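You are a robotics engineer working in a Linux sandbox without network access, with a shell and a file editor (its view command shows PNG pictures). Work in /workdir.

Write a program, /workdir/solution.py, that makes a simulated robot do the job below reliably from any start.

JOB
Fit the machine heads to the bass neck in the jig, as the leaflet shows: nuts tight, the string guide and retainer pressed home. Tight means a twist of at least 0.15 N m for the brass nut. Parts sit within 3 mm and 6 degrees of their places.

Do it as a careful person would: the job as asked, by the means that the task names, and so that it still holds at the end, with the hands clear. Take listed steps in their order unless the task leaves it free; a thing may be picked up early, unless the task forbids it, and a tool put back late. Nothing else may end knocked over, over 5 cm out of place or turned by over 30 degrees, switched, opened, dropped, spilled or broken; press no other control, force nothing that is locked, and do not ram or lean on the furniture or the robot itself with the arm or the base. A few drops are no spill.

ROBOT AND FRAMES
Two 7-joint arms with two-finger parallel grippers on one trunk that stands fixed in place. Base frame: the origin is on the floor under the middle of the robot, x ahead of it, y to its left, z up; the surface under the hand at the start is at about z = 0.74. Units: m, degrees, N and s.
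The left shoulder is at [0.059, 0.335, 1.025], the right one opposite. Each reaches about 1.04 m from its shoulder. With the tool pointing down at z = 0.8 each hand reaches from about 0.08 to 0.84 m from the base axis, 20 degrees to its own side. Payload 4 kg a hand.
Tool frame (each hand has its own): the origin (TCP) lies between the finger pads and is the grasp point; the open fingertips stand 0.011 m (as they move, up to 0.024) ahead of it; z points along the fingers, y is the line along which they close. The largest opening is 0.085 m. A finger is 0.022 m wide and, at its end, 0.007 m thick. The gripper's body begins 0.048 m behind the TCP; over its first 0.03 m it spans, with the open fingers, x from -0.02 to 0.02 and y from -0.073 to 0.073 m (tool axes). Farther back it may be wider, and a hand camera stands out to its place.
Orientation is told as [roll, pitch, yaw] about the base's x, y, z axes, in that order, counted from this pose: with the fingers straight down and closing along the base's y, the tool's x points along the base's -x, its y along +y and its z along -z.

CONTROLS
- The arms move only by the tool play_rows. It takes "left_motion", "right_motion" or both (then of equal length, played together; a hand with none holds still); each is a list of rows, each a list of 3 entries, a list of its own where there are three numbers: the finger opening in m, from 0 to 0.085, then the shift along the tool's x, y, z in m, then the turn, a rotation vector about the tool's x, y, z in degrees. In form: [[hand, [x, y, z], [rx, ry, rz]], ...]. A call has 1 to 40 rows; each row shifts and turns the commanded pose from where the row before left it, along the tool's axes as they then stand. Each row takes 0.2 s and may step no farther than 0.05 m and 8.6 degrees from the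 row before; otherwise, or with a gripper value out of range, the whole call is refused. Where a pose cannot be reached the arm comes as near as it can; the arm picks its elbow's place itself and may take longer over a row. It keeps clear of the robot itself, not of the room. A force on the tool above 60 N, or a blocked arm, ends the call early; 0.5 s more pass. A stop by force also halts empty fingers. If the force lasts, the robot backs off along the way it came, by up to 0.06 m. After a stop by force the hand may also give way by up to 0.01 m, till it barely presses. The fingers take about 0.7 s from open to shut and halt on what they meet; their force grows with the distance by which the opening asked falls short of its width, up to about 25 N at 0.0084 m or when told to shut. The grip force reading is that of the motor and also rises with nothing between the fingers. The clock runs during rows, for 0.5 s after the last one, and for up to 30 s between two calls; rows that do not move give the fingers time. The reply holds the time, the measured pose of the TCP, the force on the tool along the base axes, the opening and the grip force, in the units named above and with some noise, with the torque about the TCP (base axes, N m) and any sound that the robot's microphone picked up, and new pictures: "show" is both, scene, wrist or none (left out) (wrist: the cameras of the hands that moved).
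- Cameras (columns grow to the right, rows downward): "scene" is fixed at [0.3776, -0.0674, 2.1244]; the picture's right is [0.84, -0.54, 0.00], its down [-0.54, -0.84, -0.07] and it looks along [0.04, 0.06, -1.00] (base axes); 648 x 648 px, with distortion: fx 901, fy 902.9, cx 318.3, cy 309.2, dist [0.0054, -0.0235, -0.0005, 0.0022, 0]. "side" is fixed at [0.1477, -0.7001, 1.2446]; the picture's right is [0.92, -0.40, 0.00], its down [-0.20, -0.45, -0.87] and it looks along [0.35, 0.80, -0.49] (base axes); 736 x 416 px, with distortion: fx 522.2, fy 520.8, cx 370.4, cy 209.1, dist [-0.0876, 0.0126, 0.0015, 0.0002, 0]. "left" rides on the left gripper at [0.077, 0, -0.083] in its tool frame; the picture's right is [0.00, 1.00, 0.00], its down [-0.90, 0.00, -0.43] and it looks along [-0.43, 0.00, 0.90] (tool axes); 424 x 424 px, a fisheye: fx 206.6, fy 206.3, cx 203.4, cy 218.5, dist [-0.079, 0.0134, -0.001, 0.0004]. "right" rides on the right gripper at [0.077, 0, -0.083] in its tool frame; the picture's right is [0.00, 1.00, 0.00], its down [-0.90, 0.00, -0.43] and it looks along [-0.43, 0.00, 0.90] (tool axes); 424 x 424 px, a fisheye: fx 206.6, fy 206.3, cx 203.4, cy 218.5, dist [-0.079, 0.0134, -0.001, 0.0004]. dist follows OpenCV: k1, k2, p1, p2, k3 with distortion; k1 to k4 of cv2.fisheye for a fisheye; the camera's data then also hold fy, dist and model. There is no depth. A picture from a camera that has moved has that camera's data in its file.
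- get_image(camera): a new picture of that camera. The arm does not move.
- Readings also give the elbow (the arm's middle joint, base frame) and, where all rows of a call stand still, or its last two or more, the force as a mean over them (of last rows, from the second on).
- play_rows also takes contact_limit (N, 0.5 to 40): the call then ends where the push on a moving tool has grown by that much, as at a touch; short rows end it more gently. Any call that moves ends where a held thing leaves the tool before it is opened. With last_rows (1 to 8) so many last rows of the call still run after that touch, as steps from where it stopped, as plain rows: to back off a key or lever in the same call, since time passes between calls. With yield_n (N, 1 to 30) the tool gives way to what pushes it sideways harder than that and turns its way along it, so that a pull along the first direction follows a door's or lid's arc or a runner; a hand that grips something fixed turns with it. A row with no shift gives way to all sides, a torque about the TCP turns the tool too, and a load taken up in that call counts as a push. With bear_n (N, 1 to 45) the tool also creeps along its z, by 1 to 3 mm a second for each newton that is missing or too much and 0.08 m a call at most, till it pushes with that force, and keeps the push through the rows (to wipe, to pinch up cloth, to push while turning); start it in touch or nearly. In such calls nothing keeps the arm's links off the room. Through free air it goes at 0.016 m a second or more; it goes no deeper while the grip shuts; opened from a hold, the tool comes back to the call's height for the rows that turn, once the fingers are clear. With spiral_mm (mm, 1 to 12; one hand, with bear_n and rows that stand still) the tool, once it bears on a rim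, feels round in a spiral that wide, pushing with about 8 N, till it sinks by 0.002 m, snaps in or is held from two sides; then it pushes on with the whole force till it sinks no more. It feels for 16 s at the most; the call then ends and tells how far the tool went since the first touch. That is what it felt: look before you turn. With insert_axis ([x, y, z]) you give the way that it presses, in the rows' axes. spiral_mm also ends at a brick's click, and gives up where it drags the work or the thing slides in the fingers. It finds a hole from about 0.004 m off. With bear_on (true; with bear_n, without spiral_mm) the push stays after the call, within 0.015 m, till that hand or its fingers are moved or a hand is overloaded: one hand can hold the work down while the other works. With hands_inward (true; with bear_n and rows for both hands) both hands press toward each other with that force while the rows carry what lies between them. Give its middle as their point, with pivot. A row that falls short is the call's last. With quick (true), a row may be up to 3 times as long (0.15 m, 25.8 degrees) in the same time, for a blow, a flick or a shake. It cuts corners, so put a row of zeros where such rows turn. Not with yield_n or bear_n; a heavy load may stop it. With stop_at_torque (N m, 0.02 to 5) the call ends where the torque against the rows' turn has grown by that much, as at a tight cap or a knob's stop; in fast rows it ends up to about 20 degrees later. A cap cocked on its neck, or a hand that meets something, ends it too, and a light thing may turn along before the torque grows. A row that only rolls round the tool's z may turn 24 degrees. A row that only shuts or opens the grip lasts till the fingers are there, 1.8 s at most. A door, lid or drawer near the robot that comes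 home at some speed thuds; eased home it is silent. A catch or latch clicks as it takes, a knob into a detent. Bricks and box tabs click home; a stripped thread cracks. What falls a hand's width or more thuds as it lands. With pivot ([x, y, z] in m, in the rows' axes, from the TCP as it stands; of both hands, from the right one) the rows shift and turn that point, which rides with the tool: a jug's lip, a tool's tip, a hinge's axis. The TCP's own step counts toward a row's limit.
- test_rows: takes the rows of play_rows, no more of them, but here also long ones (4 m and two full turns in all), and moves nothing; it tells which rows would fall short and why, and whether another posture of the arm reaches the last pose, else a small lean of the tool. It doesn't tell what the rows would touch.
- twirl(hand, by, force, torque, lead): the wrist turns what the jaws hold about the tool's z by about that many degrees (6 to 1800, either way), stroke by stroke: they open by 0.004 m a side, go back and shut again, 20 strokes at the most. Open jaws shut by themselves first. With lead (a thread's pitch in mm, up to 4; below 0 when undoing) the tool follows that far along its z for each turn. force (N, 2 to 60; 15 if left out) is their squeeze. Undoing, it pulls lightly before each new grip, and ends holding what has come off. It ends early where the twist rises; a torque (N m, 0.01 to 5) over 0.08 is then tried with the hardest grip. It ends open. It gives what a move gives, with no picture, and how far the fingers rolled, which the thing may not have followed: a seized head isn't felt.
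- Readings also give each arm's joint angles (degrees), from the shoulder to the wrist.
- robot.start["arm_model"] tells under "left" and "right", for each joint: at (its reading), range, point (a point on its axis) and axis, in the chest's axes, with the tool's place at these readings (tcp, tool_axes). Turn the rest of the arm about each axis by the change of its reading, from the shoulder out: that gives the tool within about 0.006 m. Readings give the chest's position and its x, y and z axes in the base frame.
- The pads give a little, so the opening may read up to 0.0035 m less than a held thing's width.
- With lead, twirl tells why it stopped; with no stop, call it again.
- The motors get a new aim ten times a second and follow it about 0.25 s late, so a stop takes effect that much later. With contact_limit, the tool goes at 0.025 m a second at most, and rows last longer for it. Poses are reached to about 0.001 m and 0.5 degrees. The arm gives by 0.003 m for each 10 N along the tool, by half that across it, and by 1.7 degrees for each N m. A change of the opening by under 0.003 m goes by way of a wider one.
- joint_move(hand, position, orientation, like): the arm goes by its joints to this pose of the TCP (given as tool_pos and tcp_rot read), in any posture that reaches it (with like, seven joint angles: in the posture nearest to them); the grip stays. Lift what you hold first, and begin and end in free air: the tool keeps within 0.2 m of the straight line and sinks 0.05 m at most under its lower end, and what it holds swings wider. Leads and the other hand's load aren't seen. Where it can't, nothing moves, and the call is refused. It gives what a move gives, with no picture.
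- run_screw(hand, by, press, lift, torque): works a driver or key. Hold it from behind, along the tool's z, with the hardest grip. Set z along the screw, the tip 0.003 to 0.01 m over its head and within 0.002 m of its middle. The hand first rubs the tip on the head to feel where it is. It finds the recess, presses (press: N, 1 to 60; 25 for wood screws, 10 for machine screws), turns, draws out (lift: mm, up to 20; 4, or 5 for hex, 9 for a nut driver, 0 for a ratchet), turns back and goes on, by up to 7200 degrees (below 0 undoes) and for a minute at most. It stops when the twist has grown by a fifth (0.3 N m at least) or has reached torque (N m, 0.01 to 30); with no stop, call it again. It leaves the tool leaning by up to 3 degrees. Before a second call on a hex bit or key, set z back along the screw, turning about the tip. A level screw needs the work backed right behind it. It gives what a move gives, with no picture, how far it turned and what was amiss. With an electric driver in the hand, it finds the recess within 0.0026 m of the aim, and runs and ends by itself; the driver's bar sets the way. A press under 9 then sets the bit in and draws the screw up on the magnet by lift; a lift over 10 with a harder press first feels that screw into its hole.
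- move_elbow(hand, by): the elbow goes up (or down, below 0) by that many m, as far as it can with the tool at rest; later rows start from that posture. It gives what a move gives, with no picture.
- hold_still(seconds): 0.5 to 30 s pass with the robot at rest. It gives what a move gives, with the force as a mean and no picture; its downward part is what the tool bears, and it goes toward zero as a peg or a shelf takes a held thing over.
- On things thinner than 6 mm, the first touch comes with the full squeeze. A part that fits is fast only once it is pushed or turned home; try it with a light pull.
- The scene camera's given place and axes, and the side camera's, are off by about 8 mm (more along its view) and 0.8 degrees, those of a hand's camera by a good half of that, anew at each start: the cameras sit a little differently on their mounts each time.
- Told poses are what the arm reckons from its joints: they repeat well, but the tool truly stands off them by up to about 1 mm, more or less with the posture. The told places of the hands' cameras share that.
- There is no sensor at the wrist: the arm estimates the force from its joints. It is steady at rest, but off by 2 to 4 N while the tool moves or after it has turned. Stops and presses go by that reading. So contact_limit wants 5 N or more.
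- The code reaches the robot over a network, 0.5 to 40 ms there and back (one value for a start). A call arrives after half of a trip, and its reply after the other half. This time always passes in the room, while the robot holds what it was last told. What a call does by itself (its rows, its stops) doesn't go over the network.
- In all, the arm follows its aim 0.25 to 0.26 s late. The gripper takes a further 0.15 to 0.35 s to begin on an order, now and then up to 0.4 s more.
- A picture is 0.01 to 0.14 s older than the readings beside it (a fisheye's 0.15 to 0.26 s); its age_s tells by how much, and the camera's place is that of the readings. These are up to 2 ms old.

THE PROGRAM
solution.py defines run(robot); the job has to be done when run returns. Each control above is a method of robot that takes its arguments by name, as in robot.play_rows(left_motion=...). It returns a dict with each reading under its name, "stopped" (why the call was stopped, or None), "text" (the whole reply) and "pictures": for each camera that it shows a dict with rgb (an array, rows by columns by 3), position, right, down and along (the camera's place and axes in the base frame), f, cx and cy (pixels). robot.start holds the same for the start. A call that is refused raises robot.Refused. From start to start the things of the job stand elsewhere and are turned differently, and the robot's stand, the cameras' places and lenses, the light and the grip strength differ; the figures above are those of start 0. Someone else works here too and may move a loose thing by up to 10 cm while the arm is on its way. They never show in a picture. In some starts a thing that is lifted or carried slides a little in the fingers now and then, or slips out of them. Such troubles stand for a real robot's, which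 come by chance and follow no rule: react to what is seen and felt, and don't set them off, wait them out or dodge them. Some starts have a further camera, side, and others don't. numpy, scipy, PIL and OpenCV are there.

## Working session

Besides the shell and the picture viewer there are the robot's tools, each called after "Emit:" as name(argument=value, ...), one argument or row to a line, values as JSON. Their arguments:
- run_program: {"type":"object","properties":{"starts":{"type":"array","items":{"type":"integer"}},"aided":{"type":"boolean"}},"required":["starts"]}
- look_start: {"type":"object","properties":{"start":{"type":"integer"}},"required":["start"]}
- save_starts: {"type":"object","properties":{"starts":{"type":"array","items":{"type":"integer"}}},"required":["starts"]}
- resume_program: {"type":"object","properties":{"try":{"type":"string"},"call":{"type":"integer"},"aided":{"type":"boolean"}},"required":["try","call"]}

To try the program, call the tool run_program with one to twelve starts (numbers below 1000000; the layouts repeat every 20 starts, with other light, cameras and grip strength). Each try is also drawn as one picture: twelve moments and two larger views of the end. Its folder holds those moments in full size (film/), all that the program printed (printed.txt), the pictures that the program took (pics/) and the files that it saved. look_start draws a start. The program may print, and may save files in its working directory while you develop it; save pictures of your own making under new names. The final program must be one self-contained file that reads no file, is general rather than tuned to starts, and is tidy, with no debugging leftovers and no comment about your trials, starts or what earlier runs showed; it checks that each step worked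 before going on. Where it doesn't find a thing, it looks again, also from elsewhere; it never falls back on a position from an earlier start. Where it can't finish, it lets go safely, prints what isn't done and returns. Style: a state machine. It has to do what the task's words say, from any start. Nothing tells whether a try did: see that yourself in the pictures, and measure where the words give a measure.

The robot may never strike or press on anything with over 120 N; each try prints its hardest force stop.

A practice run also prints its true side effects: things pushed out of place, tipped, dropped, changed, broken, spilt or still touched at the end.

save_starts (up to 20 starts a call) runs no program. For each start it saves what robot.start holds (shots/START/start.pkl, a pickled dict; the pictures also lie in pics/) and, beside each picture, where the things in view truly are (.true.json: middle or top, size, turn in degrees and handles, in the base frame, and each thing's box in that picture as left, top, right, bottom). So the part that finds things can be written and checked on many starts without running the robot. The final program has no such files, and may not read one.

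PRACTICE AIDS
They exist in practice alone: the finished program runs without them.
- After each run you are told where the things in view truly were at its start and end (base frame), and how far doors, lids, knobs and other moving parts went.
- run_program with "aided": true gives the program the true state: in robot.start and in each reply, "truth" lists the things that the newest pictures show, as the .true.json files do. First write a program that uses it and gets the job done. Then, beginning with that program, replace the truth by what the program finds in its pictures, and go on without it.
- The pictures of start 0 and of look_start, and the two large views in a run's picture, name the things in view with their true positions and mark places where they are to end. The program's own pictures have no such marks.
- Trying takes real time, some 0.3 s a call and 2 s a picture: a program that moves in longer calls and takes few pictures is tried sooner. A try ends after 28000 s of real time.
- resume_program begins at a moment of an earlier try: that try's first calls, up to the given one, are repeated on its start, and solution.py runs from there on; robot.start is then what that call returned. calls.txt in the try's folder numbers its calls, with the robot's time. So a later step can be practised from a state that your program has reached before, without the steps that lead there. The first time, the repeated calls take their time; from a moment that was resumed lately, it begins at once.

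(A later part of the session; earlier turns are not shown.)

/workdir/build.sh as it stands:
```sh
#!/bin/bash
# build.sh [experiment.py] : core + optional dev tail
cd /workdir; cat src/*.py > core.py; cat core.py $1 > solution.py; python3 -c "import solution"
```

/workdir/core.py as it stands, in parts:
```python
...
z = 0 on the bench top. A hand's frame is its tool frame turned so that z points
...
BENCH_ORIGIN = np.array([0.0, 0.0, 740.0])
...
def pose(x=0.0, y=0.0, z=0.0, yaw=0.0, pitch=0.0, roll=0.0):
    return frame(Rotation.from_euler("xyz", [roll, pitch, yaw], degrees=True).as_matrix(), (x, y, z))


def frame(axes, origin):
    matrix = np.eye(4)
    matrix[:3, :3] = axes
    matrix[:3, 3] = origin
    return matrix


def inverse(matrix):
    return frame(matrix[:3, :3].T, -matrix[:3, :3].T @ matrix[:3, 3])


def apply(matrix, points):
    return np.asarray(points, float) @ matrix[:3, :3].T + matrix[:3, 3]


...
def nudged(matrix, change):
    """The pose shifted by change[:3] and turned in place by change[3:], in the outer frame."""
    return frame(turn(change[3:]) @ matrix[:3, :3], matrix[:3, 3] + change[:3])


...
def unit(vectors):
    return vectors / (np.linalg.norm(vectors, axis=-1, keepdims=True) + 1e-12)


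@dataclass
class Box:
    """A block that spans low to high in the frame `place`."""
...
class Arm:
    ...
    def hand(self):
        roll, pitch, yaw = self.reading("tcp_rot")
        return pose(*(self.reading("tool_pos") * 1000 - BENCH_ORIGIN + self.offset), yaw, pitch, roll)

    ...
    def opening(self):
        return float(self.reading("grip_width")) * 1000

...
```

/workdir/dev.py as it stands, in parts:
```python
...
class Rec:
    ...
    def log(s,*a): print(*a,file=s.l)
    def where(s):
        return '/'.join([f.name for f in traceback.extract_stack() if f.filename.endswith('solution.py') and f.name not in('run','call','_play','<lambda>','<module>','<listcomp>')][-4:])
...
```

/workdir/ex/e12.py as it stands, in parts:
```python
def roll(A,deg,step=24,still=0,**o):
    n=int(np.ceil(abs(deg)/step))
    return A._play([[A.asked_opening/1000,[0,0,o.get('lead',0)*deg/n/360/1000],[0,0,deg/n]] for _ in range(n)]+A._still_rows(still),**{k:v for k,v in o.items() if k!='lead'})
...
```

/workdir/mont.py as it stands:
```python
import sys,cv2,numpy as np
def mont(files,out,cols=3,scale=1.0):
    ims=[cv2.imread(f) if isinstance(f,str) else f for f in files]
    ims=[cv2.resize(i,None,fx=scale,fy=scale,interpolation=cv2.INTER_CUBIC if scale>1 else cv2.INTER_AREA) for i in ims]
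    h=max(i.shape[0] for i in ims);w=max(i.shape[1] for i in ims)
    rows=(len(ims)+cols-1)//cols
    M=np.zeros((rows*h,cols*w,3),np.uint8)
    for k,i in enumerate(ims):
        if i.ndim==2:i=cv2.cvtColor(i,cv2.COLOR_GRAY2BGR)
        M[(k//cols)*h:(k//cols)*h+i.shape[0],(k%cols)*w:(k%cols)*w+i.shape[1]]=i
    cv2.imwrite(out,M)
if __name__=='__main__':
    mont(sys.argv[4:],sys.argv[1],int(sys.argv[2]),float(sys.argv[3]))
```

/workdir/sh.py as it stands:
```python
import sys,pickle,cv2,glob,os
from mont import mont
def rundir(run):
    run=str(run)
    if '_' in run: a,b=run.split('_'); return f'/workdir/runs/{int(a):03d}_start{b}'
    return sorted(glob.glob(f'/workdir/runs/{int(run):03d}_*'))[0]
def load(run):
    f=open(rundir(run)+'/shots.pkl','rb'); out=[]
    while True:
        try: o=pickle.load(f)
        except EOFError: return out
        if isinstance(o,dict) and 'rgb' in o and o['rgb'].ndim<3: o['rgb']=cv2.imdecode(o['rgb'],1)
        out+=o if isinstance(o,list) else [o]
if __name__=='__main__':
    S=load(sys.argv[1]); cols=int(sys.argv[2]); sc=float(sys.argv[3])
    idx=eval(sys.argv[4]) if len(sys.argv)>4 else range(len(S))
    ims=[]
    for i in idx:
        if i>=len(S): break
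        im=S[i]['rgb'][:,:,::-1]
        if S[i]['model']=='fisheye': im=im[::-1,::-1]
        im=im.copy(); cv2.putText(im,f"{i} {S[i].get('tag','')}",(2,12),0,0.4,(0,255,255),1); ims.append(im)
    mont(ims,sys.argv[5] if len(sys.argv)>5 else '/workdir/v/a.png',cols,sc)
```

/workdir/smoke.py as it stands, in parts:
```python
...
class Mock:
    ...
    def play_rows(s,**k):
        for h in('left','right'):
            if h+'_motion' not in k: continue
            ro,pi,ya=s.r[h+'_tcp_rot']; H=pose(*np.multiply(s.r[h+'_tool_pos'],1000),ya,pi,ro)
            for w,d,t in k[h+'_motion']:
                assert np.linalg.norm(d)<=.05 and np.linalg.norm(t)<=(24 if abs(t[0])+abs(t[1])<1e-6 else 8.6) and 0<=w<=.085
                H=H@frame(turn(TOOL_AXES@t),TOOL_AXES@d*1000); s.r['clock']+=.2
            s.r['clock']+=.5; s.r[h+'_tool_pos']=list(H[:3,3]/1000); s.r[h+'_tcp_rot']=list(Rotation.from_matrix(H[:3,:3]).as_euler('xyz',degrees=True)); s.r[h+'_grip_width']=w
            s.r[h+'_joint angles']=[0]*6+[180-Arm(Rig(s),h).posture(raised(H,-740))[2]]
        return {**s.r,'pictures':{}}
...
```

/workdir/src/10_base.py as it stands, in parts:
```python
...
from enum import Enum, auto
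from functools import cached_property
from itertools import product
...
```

View /workdir/v/a.png

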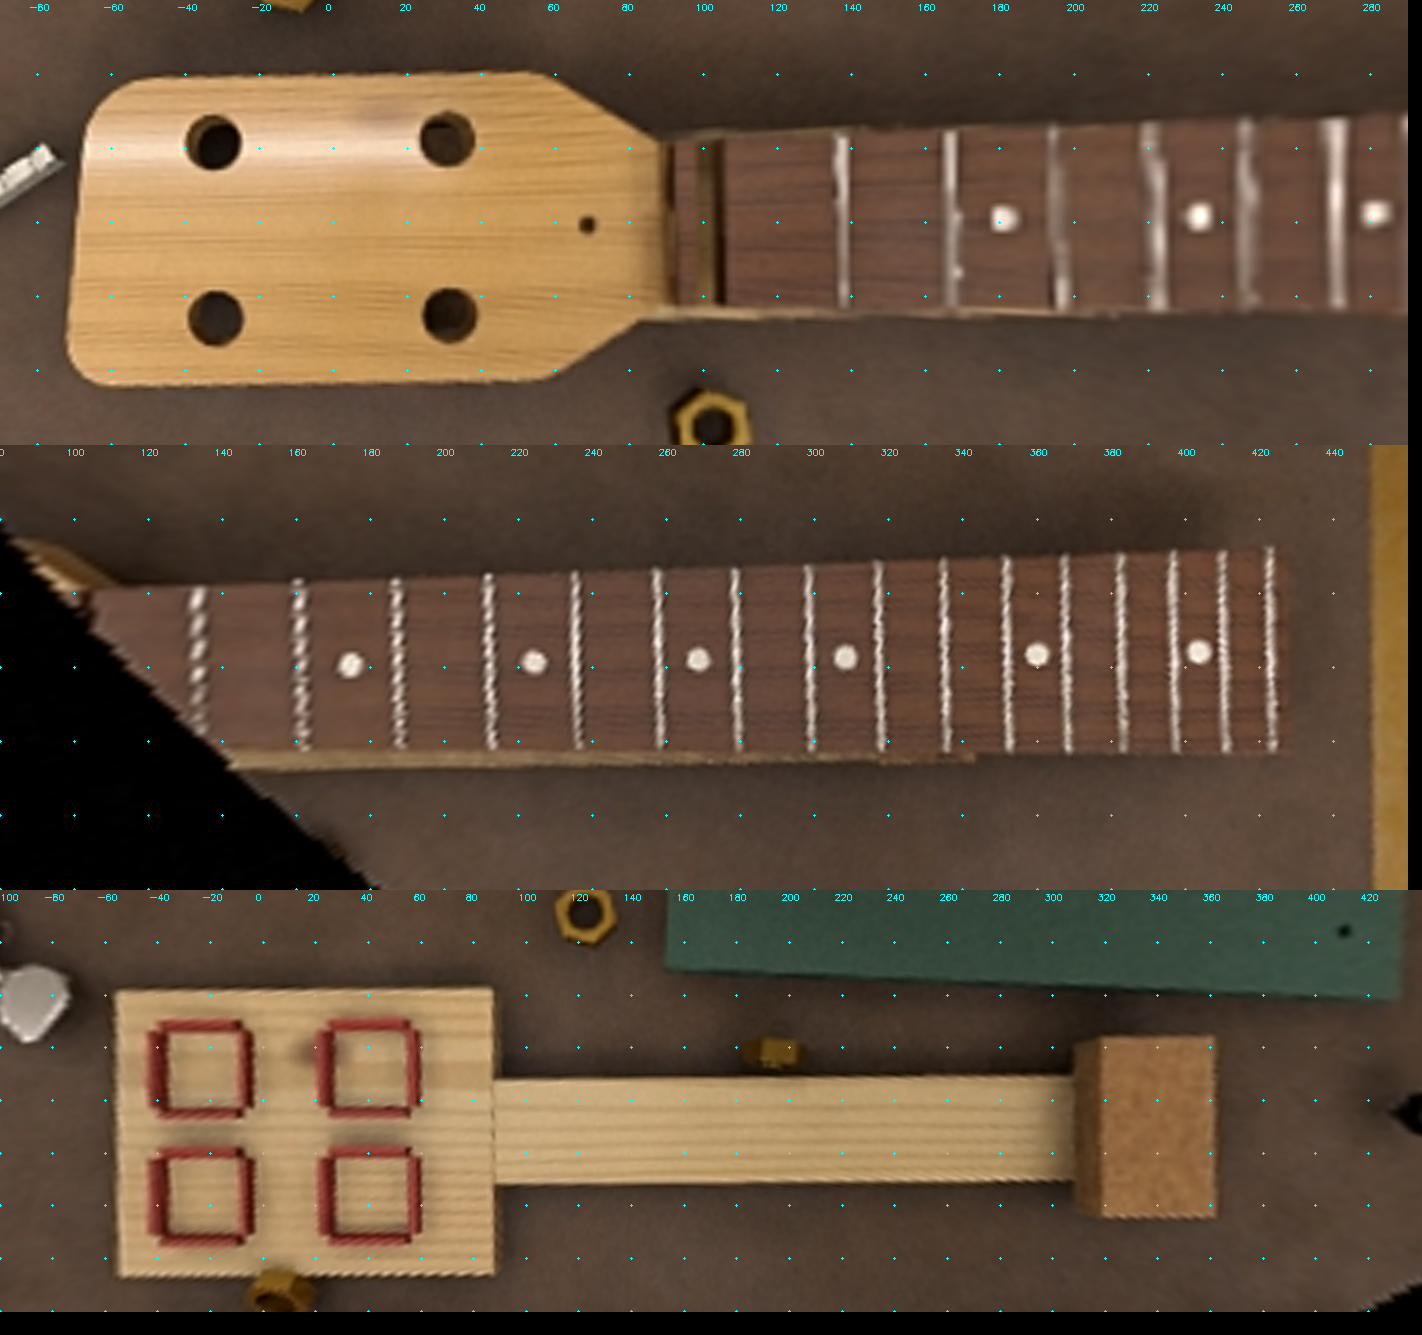

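```bash
cd /workdir; cp -r src src_old; python3 - <<'E'
s=open('src/10_base.py').read()
s=s[:s.index('@dataclass\nclass Box')]
open('src/10_base.py','w').write(s)
E
cat > src/15_shape.py <<'E'
# ---------------------------------------------------------------- shapes

class Solid:
    """A convex prism: an anticlockwise outline drawn out from z[0] to z[1], in the frame `place`."""

    def __init__(self, outline, z, place=np.eye(4)):
        self.outline, self.z, self.place = np.asarray(outline, float), z, place
        along = unit(np.roll(self.outline, -1, 0) - self.outline)
        self.rims = apply(place, [np.c_[self.outline, np.full(len(along), level)] for level in z])
        self.sides = np.c_[along[:, 1], -along[:, 0], np.zeros(len(along))] @ place[:3, :3].T
        self.ends = np.outer((-1, 1), place[:3, 2])
        self.normals = np.r_[self.sides, self.ends]
        self.levels = (self.normals * np.r_[self.rims[0], self.rims[:, 0]]).sum(1)

    def moved(self, matrix):
        return Solid(self.outline, self.z, matrix @ self.place)

    def edges(self, outward=1):
        """Each edge as its two ends and the normals of its two faces."""
        sides = outward * self.sides
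        for i in range(len(sides)):
            yield self.rims[0, i], self.rims[1, i], sides[i - 1], sides[i]
            for rim, end in zip(self.rims, self.ends):
                yield rim[i - 1], rim[i], sides[i - 1], end


def block(x, y, z):
    return Solid([(x[0], y[0]), (x[1], y[0]), (x[1], y[1]), (x[0], y[1])], z)


def rod(diameter, z, x=0.0, y=0.0, sides=20):
    angles = (np.arange(sides) + 0.5) * 2 * np.pi / sides
    radius = diameter / 2 / np.cos(np.pi / sides)
    return Solid(np.c_[x + radius * np.cos(angles), y + radius * np.sin(angles)], z)


class Shape:
    """Solids with holes through them, and points all along their edges."""

    def __init__(self, solids, holes=(), spacing=1.5):
        self.solids, self.holes = list(solids), list(holes)
        self.normals = np.concatenate([solid.normals for solid in self.solids])
        self.levels = np.concatenate([solid.levels for solid in self.solids])
        self.first_faces = np.cumsum([0] + [len(solid.levels) for solid in self.solids[:-1]])
        samples = []
        for solid in self.solids + self.holes:
            for start, end, *faces in solid.edges(-1 if solid in self.holes else 1):
                count = max(1, round(np.linalg.norm(end - start) / spacing))
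                sample = np.tile([start, unit(end - start), *faces], (count, 1, 1))
                sample[:, 0] += np.outer((np.arange(count) + 0.5) / count, end - start)
                samples.append(sample)
        samples = np.concatenate(samples)
        self.points, self.tangents, self.faces = samples[:, 0], samples[:, 1], samples[:, 2:]
        self.sharp = self.faces.prod(1).sum(1) < 0.6
        self.low, self.high = self.points.min(0), self.points.max(0)
        self.middle, self.radius = (self.low + self.high) / 2, np.linalg.norm(self.high - self.low) / 2

    def distance(self, points):
        """How far points lie outside, at the least; below 0 inside."""
        distance = np.maximum(self.low - points, points - self.high).max(1)
        near = distance < 25
        heights = points[near] @ self.normals.T - self.levels
        distance[near] = np.maximum.reduceat(heights, self.first_faces, 1).min(1)
        return distance

    def entry(self, starts, ends):
        """At what share of its length each line from a start to an end enters the shape; infinite if never."""
        outside = starts @ self.normals.T - self.levels + 0.2
        slope = (ends - starts) @ self.normals.T + 1e-9
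        shares = -outside / slope
        enter = np.maximum.reduceat(np.where(slope < 0, shares, 0), self.first_faces, 1)
        leave = np.minimum.reduceat(np.where(slope > 0, shares, np.inf), self.first_faces, 1)
        return np.where(enter < leave, enter, np.inf).min(1)

    def edges_seen_from(self, eye):
        """The indices of the edge points in sight, and which of them lie on the outline."""
        facing = (self.faces * unit(eye - self.points)[:, None]).sum(2)
        least, most = facing.min(1), facing.max(1)
        index = np.flatnonzero((most > 0) & ((least <= 0) | self.sharp))
        entry = self.entry(eye[None], self.points[index])
        return index[entry > 1], (least[index] <= 0)[entry > 1]


E
cat > src/20_view.py <<'E'
# ---------------------------------------------------------------- the gripper's shape

WIDE_OPEN = 85.0
CAMERA_IN_HAND = np.array([-77.0, 0.0, 83.0])


def tip_depth(opening):
    """How far the fingertips stand below the hand's origin; they swing on links of 57 mm."""
    return np.sqrt(57.15 ** 2 - (opening / 2 - 5.5) ** 2) - 32.95


def finger_solids(opening):
    inner, tip = opening / 2, -tip_depth(opening)
    one = [block((-11, 11), (inner, inner + 7.5), (tip, tip + 18)),
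           block((-11, 11), (inner, inner + 14), (tip + 18, tip + 38)),
           block((-19.5, 19.5), (inner + 1, inner + 14), (tip + 38, tip + 60)),
           block((-14, 14), (inner + 14, inner + 32), (tip + 43, 60))]
    return one + [solid.moved(pose(yaw=180)) for solid in one]


PALM = [block((-20, 20), (-66, 66), (48, 90)), block((-38, 38), (-42, 42), (62, 140))]
WRIST = [block((-102, -55), (-18, 18), (72, 125)), block((-100, 47), (-47, 47), (140, 230))]


@lru_cache(maxsize=None)
def gripper_shape(opening):
    return Shape(finger_solids(opening) + PALM + WRIST, spacing=3)


# ---------------------------------------------------------------- pictures

def told_camera_pose(picture):
    u, _, vt = np.linalg.svd(np.stack([picture["right"], picture["down"], picture["along"]], 1))
    return frame(u @ vt, np.asarray(picture["position"]) * 1000 - BENCH_ORIGIN)


def sample(image, pixels, interpolation=cv2.INTER_LINEAR):
    pixels = np.asarray(pixels, np.float32)
    if not pixels.size:
        return np.zeros(pixels.shape[:-1] + image.shape[2:])
    grid = pixels.reshape(len(pixels), -1, 2)
    values = cv2.remap(np.asarray(image, np.float32), grid, None, interpolation, borderMode=cv2.BORDER_CONSTANT)
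    return values.reshape(pixels.shape[:-1] + image.shape[2:])


def paint(mask, pixels, value):
    """Fill the convex hull of some pixels."""
    corners = np.round(np.clip(pixels.reshape(-1, 2), -2000, 2000) * 16).astype(np.int32)
    return cv2.fillConvexPoly(mask, cv2.convexHull(corners), value, shift=4)


class View:
    """A picture from a hand's fisheye camera, with the hand's pose and opening."""

    def __init__(self, picture, hand, mount, opening):
        self.rgb = np.asarray(picture["rgb"], np.uint8)
        self.hand = hand
        self.camera = hand @ mount
        self.opening = opening
        self.focal = np.array([picture["f"], picture.get("fy", picture["f"])])
        self.centre = np.array([picture["cx"], picture["cy"]])
        self.lens = np.r_[1.0, picture.get("dist", ())][4::-1]

    @property
    def eye(self):
        return self.camera[:3, 3]

    def project(self, points):
        local = (np.asarray(points, float) - self.eye) @ self.camera[:3, :3]
        radius = np.hypot(local[..., 0], local[..., 1]) + 1e-9
        angle = np.arctan2(radius, local[..., 2])
        scale = angle * np.polyval(self.lens, np.minimum(angle, 1.4) ** 2) / radius
        return local[..., :2] * scale[..., None] * self.focal + self.centre

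    @cached_property
    def open_area(self):
        """1 where the picture shows the room, 0 on the lens's rim and the gripper."""
        rows, columns = np.indices(self.rgb.shape[:2])
        mask = (np.hypot(columns - self.centre[0], rows - self.centre[1]) < 0.98 * self.focal[0]).astype(np.uint8)
        for solid in finger_solids(self.opening) + PALM:
            paint(mask, self.project(apply(self.hand, solid.rims)), 0)
        return cv2.erode(mask, np.ones((3, 3)))

    def sees(self, points):
        return sample(self.open_area, self.project(points)) > 0.99


E
cat > src/30_fit.py <<'E'
# ---------------------------------------------------------------- fitting shapes to the edges in pictures

@dataclass
class Edges:
    """Edge points of a shape, each with the pixel at which a picture shows it."""
    points: np.ndarray
    pixels: np.ndarray
    across: np.ndarray
    weights: np.ndarray

    def misses(self, view, place):
        return ((view.project(apply(place, self.points)) - self.pixels) * self.across).sum(1)


def find_edges(view, shape, place, reach, others=(), material=None):
    """Look up to `reach` pixels across each edge in sight for a step in colour."""
    index, on_outline = shape.edges_seen_from(apply(inverse(place), view.eye))
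    points = apply(place, shape.points[index])
    keep = view.sees(points)
    for other in others:
        keep &= ~other.hides(view.eye, points)
    index, on_outline, points = index[keep], on_outline[keep], points[keep]
    pixels = view.project(points)
    along = view.project(apply(place, shape.points[index] + 0.1 * shape.tangents[index])) - pixels
    outward = view.project(apply(place, shape.points[index] + 0.1 * shape.faces[index].sum(1))) - pixels
    across = unit(along[:, ::-1] * (1, -1))
    across *= np.where((across * outward).sum(1, keepdims=True) < 0, -1, 1)

    steps = np.arange(-reach - 1.5, reach + 1.6, 0.25)
    line = pixels[:, None] + steps[:, None] * across[:, None]
    slope = ndimage.gaussian_filter1d(sample(view.rgb, line, cv2.INTER_CUBIC), 2.0, axis=1, order=1, mode="nearest")
    strength = 4 * np.linalg.norm(slope, axis=2)
    before, here, after = strength[:, :-2], strength[:, 1:-1], strength[:, 2:]
    merit = here / (here + 25) * (here >= before) * (here >= after) * (sample(view.open_area, line)[:, 1:-1] > 0.99)
    if material:
        fall = -ndimage.gaussian_filter1d(sample(view.likeness(material), line), 3.0, axis=1, order=1, mode="nearest")
        merit *= np.where(on_outline[:, None], np.clip(0.3 + 12 * fall[:, 1:-1], 0.1, 1.2), 0.7)
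    best = np.arange(len(index)), (merit * np.maximum(1 - (steps[1:-1] / (reach + 0.5)) ** 2, 0)).argmax(1)
    shift = steps[1:-1][best[1]] + 0.125 * ((before - after) / np.minimum(before - 2 * here + after, -1e-3))[best]
    weights = merit[best] * (np.abs(shift) <= reach) * np.minimum(np.linalg.norm(along, axis=1) * 10, 1)
    return Edges(shape.points[index], pixels + np.clip(shift, -reach, reach)[:, None] * across, across, weights)


def fit_edges(shape, views, places, spread, reaches, others=(), material=None):
    """Find the change that lays a shape on its edges. `places` turns a change into the shape's pose for
    each view; `spread` is how large a change is expected. Gives the change and how well the edges match."""
    spread = np.asarray(spread, float)
    change = np.zeros(len(spread))
    for reach in reaches:
        found = [find_edges(view, shape, place, reach, others, material)
                 for view, place in zip(views, places(change * spread))]
        weights = np.concatenate([edges.weights for edges in found])
        if len(weights) < 6:
            return change * spread, 0.0
        trials = [np.concatenate([edges.misses(*pair) for edges, *pair in zip(found, views, places(trial * spread))])
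                  for trial in change + 0.02 * np.eye(len(spread) + 1, len(spread), -1)]
        slopes = np.transpose(trials[1:] - trials[0]) / 0.02
        at_zero = trials[0] - slopes @ change
        for tolerance in (1.0, 0.5, 0.3, 0.2, 0.2):
            trust = weights / (1 + ((at_zero + slopes @ change) / (tolerance * reach)) ** 2)
            change = -np.linalg.solve((slopes.T * trust) @ slopes + np.eye(len(spread)), (slopes.T * trust) @ at_zero)
    matched = np.minimum(weights / 0.2, 1) * np.exp(-((at_zero + slopes @ change) / 0.8) ** 2)
    return change * spread, float(matched.mean())


E
cat > off.py <<'E'
import os; os.environ['OPENBLAS_NUM_THREADS']='1'
from core import *
import pickle,time
from sh import load, rundir
from mont import mont
np.set_printoptions(precision=2,suppress=True,linewidth=220)
RUNS=[104,105,107,110,111,113,115,117,118,119]
def mkview(p,mount=None,offset=None):
    c=p['cam']
    r=p['read']; ro,pi,ya=r[c+'_tcp_rot']; H=pose(*(np.array(r[c+'_tool_pos'])*1000-BENCH_ORIGIN),ya,pi,ro); w=r[c+'_grip_width']*1000
    if mount is None: mount=p.get('mount',inverse(H)@told_camera_pose(p))
    H[:3,3]+=p.get('offset',0) if offset is None else offset
    v=View(p,H,mount,w)
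    v.p=p; v.tag=p['tag']; v.cam=c; v.mount=mount; return v
def bgr(im): return np.clip(im[...,::-1],0,255).astype(np.uint8).copy()
def label(im,t): cv2.putText(im,str(t),(2,12),0,0.42,(0,255,255),1); return im
def ortho(v,P,x,y,res,z,grid=20):
    X,Y=np.meshgrid(np.arange(x[0],x[1],res),np.arange(y[1],y[0],-res))
    im=bgr(sample(v.rgb,v.project(apply(P,np.stack([X,Y,0*X+z],-1))),cv2.INTER_CUBIC))
    for a in range(int(np.ceil(x[0]/grid))*grid,int(x[1]),grid):
        c=int((a-x[0])/res); cv2.putText(im,str(a),(c-8,10),0,0.3,(255,255,0))
        for b in range(int(np.ceil(y[0]/grid))*grid,int(y[1]),grid): cv2.circle(im,(c,int((y[1]-b)/res)),1,(255,255,0),-1)
    return im
def over(v,shape,P,size=240,half=None,at=None,gain=1.3,text='',img=None,draw=True):
    idx,ol=shape.edges_seen_from(apply(inverse(P),v.eye)); u=v.project(apply(P,shape.points[idx]))
    c=(u.min(0)+u.max(0))/2 if at is None else v.project(apply(P,at))
    h=half or (u.max(0)-u.min(0)).max()/2*1.25+6; k=size/(2*h)
    M=np.array([[-k,0,size/2+k*c[0]],[0,-k,size/2+k*c[1]]])
    im=bgr(cv2.warpAffine((v.rgb if img is None else img).astype(np.float32),M,(size,size),flags=cv2.INTER_CUBIC)*gain)
    if draw:
        for q,o in zip(u@M[:,:2].T+M[:,2],ol): cv2.circle(im,tuple(np.round(q).astype(int)),1 if k>7 else 0,(0,255,0) if o else (255,255,0),-1)
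    return label(im,text)
def tpose(t): return pose(*(np.array(t['centre'])*1000-BENCH_ORIGIN),t['yaw'])
def six(P): return np.r_[P[:3,3],Rotation.from_matrix(P[:3,:3]).as_euler('xyz',degrees=True)]
E
./build.sh; cp solution.py /tmp/sol_tmp.py
cat > j1.py <<'E'
from off import *
names='x0 x1 w top rw rx ix ox wl wh cx0 cx1 cw ch'.split()
g0=np.array([-66,79,55,12,20,290,15,18,15,17,290,330,32,28.])
def jigshape(g):
    d=dict(zip(names,g))
    walls=[block((d['ix'],d['ox']),(-d['wl'],d['wl']),(d['top'],d['wh'])).moved(pose(x,y,0,a)) for x in(-32,32) for y in(-24,24) for a in(0,90,180,270)]
    return [block((d['x0'],d['x1']),(-d['w'],d['w']),(0,d['top'])),block((d['x1'],d['cx0']+5),(-d['rw'],d['rw']),(0,d['top'])),block((d['cx0'],d['cx1']),(-d['cw'],d['cw']),(0,d['ch']))]+walls
J=Shape(jigshape(g0),spacing=3)
def rough(V):
    X,Y=np.meshgrid(np.arange(300,700,2.),np.arange(-200,300,2.)); P=np.stack([X,Y,0*X+16],-1)
    v=V[2]; c=sample(v.rgb,v.project(P))+8; red=np.clip(np.log(c[...,0]*c[...,2]**.5/c[...,1]**1.5),0,1)
    t=np.zeros((71,71),np.float32)
    for s in J.solids[3:]: paint(t,apply(pose(yaw=-90),s.rims)[...,:2]/2+35,1)
    m=cv2.matchTemplate(red,t,cv2.TM_CCOEFF_NORMED); i,j=np.unravel_index(m.argmax(),m.shape); return pose(X[i+35,j+35],Y[i+35,j+35],0,-90),m.max()
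if __name__=='__main__':
  ims=[];out={}
  for s in RUNS:
    V=[mkview(p) for p in load('14_%d'%s)]; P,m=rough(V); out[s]={}
    for cam in('right','left'):
        vs=[v for v in V if v.cam==cam and v.tag=='calib']
        def places(c): return [v.camera@inverse(v.hand@nudged(v.mount,c[3:]))@nudged(P,np.r_[c[:2],0,0,0,c[2]]) for v in vs]
        t=time.time(); c,q=fit_edges(J,vs,places,[6,6,3,3,3,3,.5,.5,.5],(8,6,4,3,2,1.5,1.5)); 
        Q=nudged(P,np.r_[c[:2],0,0,0,c[2]]); M=nudged(vs[0].mount,c[3:]); out[s][cam]=(Q,M)
        print(s,cam[0],len(vs),'%.2f'%m,six(Q)[[0,1,5]],c[3:],six(M),'%.2f %.2fs'%(q,time.time()-t))
        if s in(104,113): ims+=[over(v,J,p,350,100,(6,0,12),1) for v,p in zip(vs,places(c))][:2]
  mont(ims,'v/a.png',4,1); pickle.dump(out,open('v/cal.pkl','wb'))
E
python3 j1.py
```

```text
Traceback (most recent call last):
  File "<string>", line 1, in <module>
    import solution
  File "/workdir/solution.py", line 203, in <module>
    @lru_cache(maxsize=None)
     ^^^^^^^^^
NameError: name 'lru_cache' is not defined
Traceback (most recent call last):
  File "/workdir/j1.py", line 1, in <module>
    from off import *
  File "/workdir/off.py", line 2, in <module>
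    from core import *
  File "/workdir/core.py", line 203, in <module>
    @lru_cache(maxsize=None)
     ^^^^^^^^^
NameError: name 'lru_cache' is not defined
```

View /workdir/v/a.png

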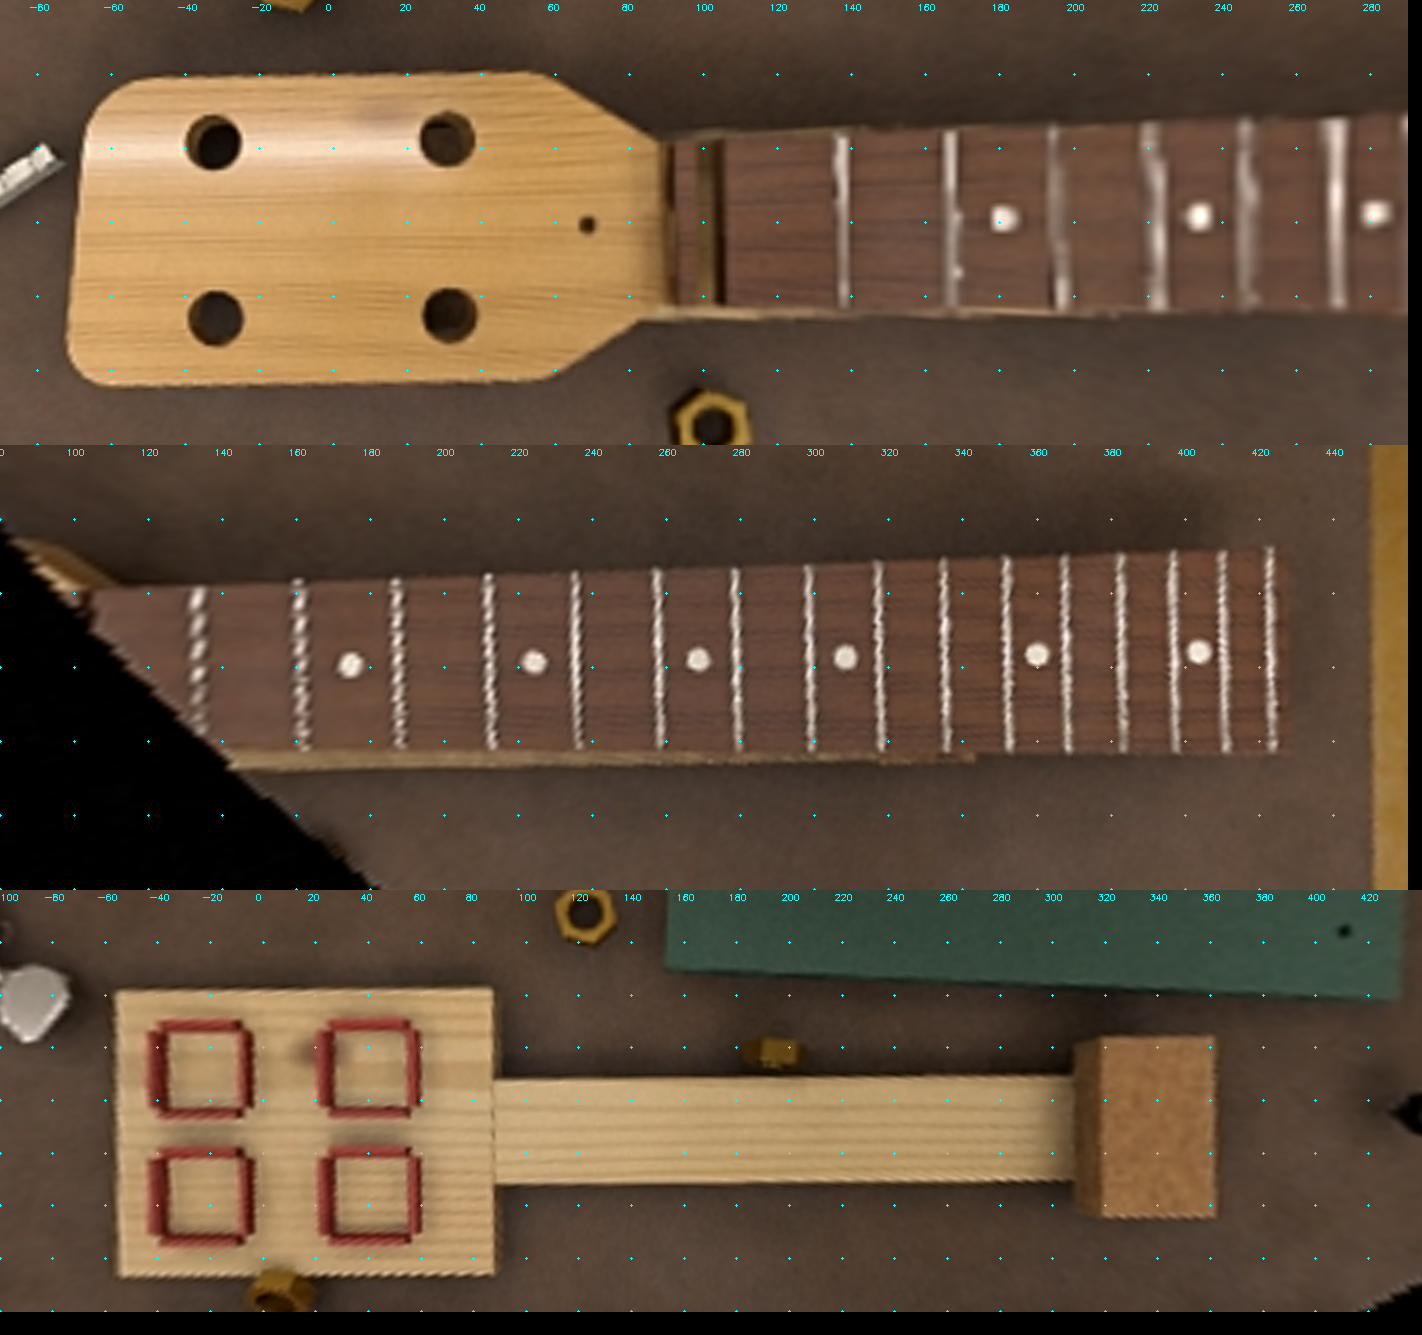

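```bash
cd /workdir; sed -i 's/from functools import cached_property/from functools import cached_property, lru_cache/' src/10_base.py; ./build.sh && python3 j1.py
```

```text
104 r 3 0.79 [435.03  34.44 -89.59] [-0.45 -0.43  1.3   0.22  0.23 -0.02] [-77.61  -1.69  84.04 154.74  -0.19  90.01] 0.63 0.15s
104 l 3 0.79 [435.95  33.46 -90.13] [-4.11 -7.13  5.96  0.51 -0.07 -0.05] [-82.3   -6.59  88.36 154.42  -0.49  89.94] 0.58 0.15s
105 r 3 0.74 [485.24 132.2  -89.8 ] [-1.58 -1.62  7.73 -0.58  0.11 -0.03] [-77.32  -0.67  90.1  154.67   0.48  89.99] 0.62 0.15s
105 l 3 0.74 [484.85 133.15 -90.17] [-0.22  1.81  4.13  0.31  0.12  0.04] [-76.62   1.11  86.63 154.61  -0.37  90.05] 0.63 0.14s
107 r 3 0.70 [434.84  33.74 -90.11] [-7.76 -1.51  8.79  0.55 -0.08 -0.  ] [-83.22  -1.97  91.22 154.52  -0.58  90.08] 0.60 0.14s
107 l 3 0.70 [438.61  30.89 -89.78] [ 2.88 -0.64  2.08 -0.69  0.61 -0.04] [-74.62  -1.5   84.58 155.21   0.63  89.95] 0.47 0.14s
110 r 3 0.75 [434.55  83.77 -89.38] [ 1.98  4.04  0.42 -0.05 -0.23  0.02] [-74.58   2.78  82.76 154.36   0.09  90.18] 0.61 0.14s
110 l 3 0.75 [435.13  83.56 -89.67] [ 4.9  -0.21 -7.66 -0.34 -0.08 -0.02] [-73.1    0.09  74.94 154.51   0.37  90.14] 0.61 0.13s
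111 r 3 0.71 [535.04  33.47 -89.49] [-0.1   5.67  4.24 -0.63  0.11  0.07] [-77.4    5.07  86.64 154.55   0.62  90.09] 0.62 0.16s
111 l 3 0.71 [534.53  33.69 -89.94] [-0.66  0.67  8.48  0.04 -0.24  0.  ] [-78.16   1.17  90.88 154.26  -0.    90.  ] 0.62 0.16s
113 r 2 0.71 [527.6  134.91 -90.01] [-2.4  -1.48  5.2   0.24  0.08 -0.02] [-80.1   -0.53  87.9  154.63  -0.22  89.9 ] 0.32 0.10s
113 l 3 0.71 [527.6  126.58 -89.88] [-1.83 -1.03 -4.6   0.22  0.35 -0.02] [-77.88  -0.74  77.84 154.88  -0.18  89.9 ] 0.43 0.14s
115 r 3 0.73 [434.51  83.78 -89.9 ] [-3.55 -0.48  8.25  0.02 -0.23 -0.  ] [-79.35   0.32  90.55 154.28   0.03  89.98] 0.65 0.15s
115 l 3 0.73 [435.15  83.15 -90.39] [ 1.41 -1.92 -5.69  0.57  0.13 -0.03] [-75.09  -2.82  76.51 154.62  -0.45  89.97] 0.63 0.15s
117 r 2 0.77 [585.02 133.46 -89.95] [ 2.13  0.01 -2.75  0.08 -0.17 -0.  ] [-74.77  -1.19  79.55 154.33  -0.19  89.89] 0.61 0.10s
117 l 3 0.77 [585.12 133.28 -90.36] [  4.2    2.56 -11.68  -0.02  -0.33   0.04] [-73.86   2.82  70.76 154.23  -0.11  89.97] 0.63 0.14s
118 r 3 0.72 [584.48 -15.31 -89.57] [-1.85  1.56 -0.79  0.19 -0.01  0.01] [-79.51   1.78  81.85 154.55  -0.16  89.98] 0.62 0.15s
118 l 3 0.72 [584.91 -16.67 -89.94] [ 6.63  1.39 -8.73  0.34  0.74  0.02] [-70.27   2.39  73.87 155.27  -0.38  90.  ] 0.63 0.15s
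119 r 3 0.78 [434.92 133.31 -89.86] [-2.15  0.49  5.01 -0.13 -0.07 -0.02] [-79.15   1.49  87.51 154.43   0.11  90.09] 0.60 0.14s
119 l 3 0.78 [434.76 133.28 -90.12] [ 0.82 -3.05  6.15  0.19  0.28 -0.02] [-75.18  -3.11  88.55 154.73  -0.16  90.08] 0.61 0.14s
```

```bash
cd /workdir; cat > ba.py <<'E'
from off import *
from scipy.spatial import cKDTree
def shape_ba(make,g0,names,cases,reaches=(3,2,2,1.5,1.5),gs=3.,material=None):
    """cases: list of (views, places(c), spread, c0[,others]). Fits shape parameters jointly."""
    g=np.array(g0,float)+1e-2*np.random.RandomState(0).rand(len(g0)); cs=[np.array(c[3],float) for c in cases]; ng=len(g)
    for reach in reaches:
        S=make(g); dS=[(make(g+1e-4*e).points-S.points)/1e-4 for e in np.eye(ng)]; tree=cKDTree(S.points)
        A=np.eye(ng)/np.square(gs); b=-(g-g0)/np.square(gs); back=[]; allr=[]
        for case,c in zip(cases,cs):
            vs,places,spread=case[:3]; spread=np.array(spread,float); Ps=places(c)
            F=[find_edges(v,S,p,reach,case[4] if len(case)>4 else (),material) for v,p in zip(vs,Ps)]
            I=[tree.query(f.points)[1] for f in F]
            def res(Ps,d=None): return np.concatenate([Edges(f.points+(0 if d is None else 0.01*d[i]),f.pixels,f.across,0).misses(v,p) for f,i,v,p in zip(F,I,vs,Ps)])
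            r=res(Ps); w=np.concatenate([f.weights for f in F])/(1+(r/(0.3*reach))**2); allr.append(r)
            Jg=np.array([(res(Ps,d)-r)/0.01 for d in dS]).T; Jc=np.array([(res(places(c+0.01*e))-r)/0.01 for e in np.eye(len(c))]).T
            Acc=(Jc.T*w)@Jc+np.diag(1/spread**2); Acg=(Jc.T*w)@Jg; bc=-(Jc.T*w)@r-c/spread**2
            A+=(Jg.T*w)@Jg-Acg.T@np.linalg.solve(Acc,Acg); b+=-(Jg.T*w)@r-Acg.T@np.linalg.solve(Acc,bc); back.append((Acc,Acg,bc))
        dg=np.linalg.solve(A,b); g=g+dg
        for c,(Acc,Acg,bc) in zip(cs,back): c+=np.linalg.solve(Acc,bc-Acg@dg)
    sd=np.sqrt(np.diag(np.linalg.inv(A)))
    print('med|r| %.2f'%np.median(np.abs(np.concatenate(allr))),' '.join('%s=%.2f%s'%(n,x,'?' if s>.25 else '') for n,x,s in zip(names,g,sd)))
    return g,cs
E
cat > j2.py <<'E'
from ba import *
from j1 import *
cases=[];keys=[];OUT=Shape(jigshape(g0)[:2],spacing=3)
for s in RUNS:
    V=[mkview(p) for p in load('14_%d'%s)]; P,m=rough(V)
    for cam in('right','left'):
        vs=[v for v in V if v.cam==cam and v.tag=='calib']
        def mk(vs,P): return lambda c:[v.camera@inverse(v.hand@nudged(v.mount,c[3:]))@nudged(P,np.r_[c[:2],0,0,0,c[2]]) for v in vs]
        sp=[15,15,3,4,4,7,.5,.5,.5]
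        c,q=fit_edges(OUT,vs,mk(vs,P),sp,(20,14,10,6,4,3,2))
        vs=[v for v in V if v.cam==cam and np.linalg.norm(v.eye-P[:3,3])<270 and v.sees(P[None,:3,3])[0] and v.tag not in('held','lost')]
        cases.append((vs,mk(vs,P),sp,c)); keys.append((s,cam,P))
g,cs=shape_ba(lambda g:Shape(jigshape(g),spacing=3),g0,names,cases,(4,3,2,2,1.5,1.5,1.5),gs=np.where(np.array(names)=='top',.01,3))
out={}
for (s,cam,P),c,case in zip(keys,cs,cases):
    Q=nudged(P,np.r_[c[:2],0,0,0,c[2]]); M=nudged(case[0][0].mount,c[3:]); out.setdefault(s,{})[cam]=(Q,M); print(s,cam[0],len(case[0]),six(Q)[[0,1,5]],c[3:])
pickle.dump(out,open('v/cal.pkl','wb'))
J=Shape(jigshape(g),spacing=3); ims=[]
for k in(0,13):
    vs=cases[k][0]; ps=cases[k][1](cs[k]); o=np.argsort([np.linalg.norm(v.eye-ps[0][:3,3]) for v in vs])[:2]
    ims+=[over(vs[i],J,ps[i],480,70,(0,0,12),1) for i in o]
mont(ims[:3],'v/a.png',3,1)
E
python3 j2.py
```

```text
med|r| 0.30 x0=-66.91 x1=77.88 w=54.95 top=12.00 rw=20.06 rx=290.00? ix=14.31 ox=18.69 wl=14.65 wh=14.80 cx0=287.53 cx1=337.00? cw=31.80 ch=28.45
104 r 8 [435.06  34.02 -89.96] [-1.51 -0.75  0.86  0.35 -0.03 -0.37]
104 l 11 [435.57  33.02 -89.89] [-5.72 -6.05  6.04  0.26 -0.53  0.24]
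105 r 7 [485.18 131.86 -90.29] [-3.45 -2.59  7.13 -0.35 -0.33 -0.48]
105 l 14 [485.05 132.74 -90.11] [-0.46  1.8   4.01  0.26  0.09  0.1 ]
107 r 5 [435.    33.24 -89.89] [-9.78 -1.22  8.27  0.45 -0.57  0.24]
107 l 13 [434.8   33.11 -89.93] [ 3.34 -4.65  0.32 -0.12 -0.27 -0.29]
110 r 5 [434.47  83.32 -90.01] [ 1.84  3.5   0.44  0.17 -0.23 -0.58]
110 l 11 [435.23  83.14 -90.07] [ 5.18  0.13 -7.88 -0.43  0.03 -0.43]
111 r 8 [534.97  33.25 -89.97] [-1.41  3.32  4.3   0.02 -0.22 -0.33]
111 l 7 [534.62  33.32 -90.1 ] [-1.32  1.89  8.5  -0.26 -0.38 -0.17]
113 r 2 [535.04 132.12 -90.46] [ 8.54  3.86 -5.13 -0.09 -0.4   0.04]
113 l 14 [535.39 133.25 -89.96] [ 3.26  7.33 -5.08 -0.09 -0.34 -0.12]
115 r 5 [434.64  83.21 -89.96] [-3.95 -0.29  7.58 -0.05 -0.3   0.  ]
115 l 10 [435.15  82.78 -90.04] [-0.3  -1.2  -6.27  0.32 -0.33  0.31]
117 r 2 [585.2  133.03 -89.97] [ 2.71 -0.17 -2.66  0.16  0.04 -0.  ]
117 l 10 [585.19 132.8  -90.02] [  2.61   2.9  -12.21  -0.18  -0.8    0.31]
118 r 6 [584.68 -15.65 -89.9 ] [-2.91  3.77 -0.74 -0.35 -0.21 -0.34]
118 l 8 [585.06 -17.12 -90.04] [ 6.56  2.22 -9.23  0.08  0.72 -0.06]
119 r 6 [435.1  132.94 -90.06] [-3.85  0.64  4.99 -0.13 -0.44 -0.17]
119 l 15 [434.93 133.   -89.98] [-0.64 -2.96  5.83  0.09 -0.12  0.13]
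```

View /workdir/v/a.png

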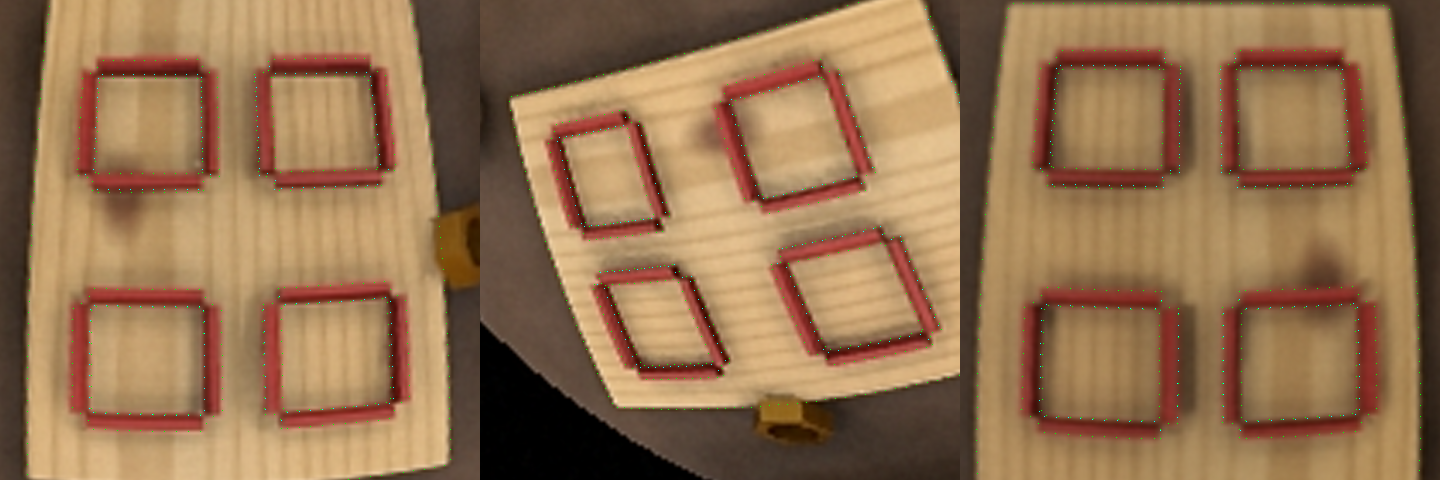

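```bash
cd /workdir; python3 - <<'E'
s=open('src/15_shape.py').read()
s=s.replace('''        """Each edge as its two ends and the normals of its two faces."""
        sides = outward * self.sides
        for i in range(len(sides)):
            yield self.rims[0, i], self.rims[1, i], sides[i - 1], sides[i]
            for rim, end in zip(self.rims, self.ends):
                yield rim[i - 1], rim[i], sides[i - 1], end
''','''        """Each edge as its two ends and the normals of its two faces, as long as the faces are wide."""
        sides = outward * self.sides
        lengths = np.linalg.norm(np.roll(self.outline, -1, 0) - self.outline, axis=1)
        for i in range(len(sides)):
            yield self.rims[0, i], self.rims[1, i], sides[i - 1] * lengths[i - 1], sides[i] * lengths[i]
            for rim, end in zip(self.rims, self.ends):
                yield rim[i - 1], rim[i], sides[i - 1] * np.ptp(self.z), end * np.ptp(rim @ sides[i - 1])
''')
s=s.replace("self.sharp = self.faces.prod(1).sum(1) < 0.6","self.sharp = unit(self.faces).prod(1).sum(1) < 0.6")
s=s[:s.index('    def edges_seen_from')]+'''    def edges_seen_from(self, eye):
        """The edge points in sight: their indices, which of them lie on the outline, and the angle in
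        radians that the narrower face beside each takes up."""
        rays = eye - self.points
        facing = (self.faces * rays[:, None]).sum(2) / (rays ** 2).sum(1, keepdims=True)
        least, most = facing.min(1), facing.max(1)
        index = np.flatnonzero((most > 0) & ((least <= 0) | self.sharp))
        index = index[self.entry(eye[None], self.points[index]) > 1]
        return index, least[index] <= 0, np.where(self.sharp, np.where(least > 0, least, most), 1)[index]


'''
open('src/15_shape.py','w').write(s)
s=open('src/30_fit.py').read()
s=s.replace("index, on_outline = shape","index, on_outline, beside = shape")
s=s.replace("    index, on_outline, points = index[keep], on_outline[keep], points[keep]\n","    index, on_outline, beside, points = index[keep], on_outline[keep], beside[keep], points[keep]\n")
s=s.replace("    return Edges(shape.points[index], pixels + np.clip(shift, -reach, reach)[:, None] * across, across, weights)","""    sureness = np.interp(beside * view.focal[0], (0.2, 0.8, 2.2, 3.5), (0.5, 0.1, 0.1, 1))
    return Edges(shape.points[index], pixels + np.clip(shift, -reach, reach)[:, None] * across, across,
                 weights * sureness, sureness)""")
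s=s.replace("    weights: np.ndarray\n","    weights: np.ndarray\n    sureness: np.ndarray\n")
s=s.replace("""    matched = np.minimum(weights / 0.2, 1) * np.exp(-((at_zero + slopes @ change) / 0.8) ** 2)
    return change * spread, float(matched.mean())""","""    sureness = np.concatenate([edges.sureness for edges in found])
    matched = np.minimum(weights / 0.2, sureness) * np.exp(-((at_zero + slopes @ change) / 0.8) ** 2)
    return change * spread, float(matched.sum() / sureness.sum())""")
open('src/30_fit.py','w').write(s)
s=open('ba.py').read().replace("f.across,0)","f.across,0,0)").replace("allr.append(r)","allr.append(r[np.concatenate([f.weights for f in F])>.25])"); open('ba.py','w').write(s)
s=open('j1.py').read()
s=s.replace("'x0 x1 w top rw rx ix ox wl wh cx0 cx1 cw ch'","'x0 x1 w top rw ix mx mh ox oh wl cx0 cx1 cw ch'").replace("[-66,79,55,12,20,290,15,18,15,17,290,330,32,28.]","[-67,78,55,12,20,14.6,17,17,19,15.5,15,288,332,32,28.]")
s=s.replace("block((d['ix'],d['ox']),(-d['wl'],d['wl']),(d['top'],d['wh']))","Solid([(d['ix'],12),(d['ix']+2.5,12),(d['ox'],d['oh']),(d['mx'],d['mh'])],(-d['wl'],d['wl']),pose(roll=90))")
open('j1.py','w').write(s)
E
./build.sh; python3 j2.py
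```

```text
med|r| 0.22 x0=-66.93 x1=77.93 w=54.97 top=11.98 rw=20.05 ix=14.44 mx=18.22 mh=17.00 ox=18.94 oh=13.10 wl=14.68 cx0=287.48 cx1=338.11? cw=31.94 ch=27.86
104 r 8 [435.05  33.96 -89.91] [-1.14 -1.01  0.95  0.42  0.07 -0.32]
104 l 11 [435.54  33.04 -89.84] [-6.06 -5.76  5.88  0.16 -0.63  0.25]
105 r 7 [485.11 131.86 -90.26] [-3.48 -3.14  7.1  -0.22 -0.34 -0.44]
105 l 14 [485.04 132.75 -90.11] [-0.49  2.05  4.16  0.19  0.08  0.08]
107 r 5 [434.94  33.21 -89.87] [-9.85 -1.32  8.25  0.47 -0.59  0.24]
107 l 13 [434.81  33.07 -89.9 ] [ 3.31 -4.56  0.37 -0.16 -0.27 -0.26]
110 r 5 [434.42  83.29 -89.98] [ 2.07  3.25  0.57  0.23 -0.17 -0.55]
110 l 11 [435.17  83.17 -90.1 ] [ 5.25  0.31 -7.77 -0.47  0.05 -0.45]
111 r 8 [534.93  33.3  -89.97] [-1.37  3.32  4.32  0.03 -0.2  -0.34]
111 l 7 [534.6   33.34 -90.1 ] [-0.79  2.06  8.6  -0.32 -0.24 -0.18]
113 r 2 [535.01 132.09 -90.45] [ 8.45  3.86 -5.25 -0.09 -0.43  0.04]
113 l 14 [535.37 133.26 -89.97] [ 3.49  7.37 -4.92 -0.11 -0.26 -0.14]
115 r 5 [434.62  83.22 -89.94] [-3.89 -0.42  7.67 -0.01 -0.29  0.03]
115 l 10 [435.15  82.81 -90.05] [-0.1  -1.21 -6.06  0.31 -0.28  0.3 ]
117 r 2 [585.14 133.03 -89.98] [ 2.44 -0.2  -2.74  0.15 -0.05 -0.  ]
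117 l 10 [585.16 132.78 -89.98] [  2.35   2.99 -12.02  -0.2   -0.88   0.32]
118 r 6 [584.66 -15.66 -89.89] [-3.13  3.76 -0.75 -0.35 -0.27 -0.34]
118 l 8 [585.07 -17.13 -90.05] [ 6.47  2.48 -9.13 -0.01  0.69 -0.07]
119 r 6 [435.14 132.93 -90.07] [-3.51  0.57  5.1  -0.1  -0.34 -0.18]
119 l 15 [434.9  133.   -89.96] [-0.58 -2.89  6.05  0.08 -0.09  0.13]Traceback (most recent call last):
  File "/workdir/j2.py", line 21, in <module>
    ims+=[over(vs[i],J,ps[i],480,70,(0,0,12),1) for i in o]
          ~~~~^^^^^^^^^^^^^^^^^^^^^^^^^^^^^^^^^
  File "/workdir/off.py", line 25, in over
    idx,ol=shape.edges_seen_from(apply(inverse(P),v.eye)); u=v.project(apply(P,shape.points[idx]))
    ^^^^^^
ValueError: too many values to unpack (expected 2)
```

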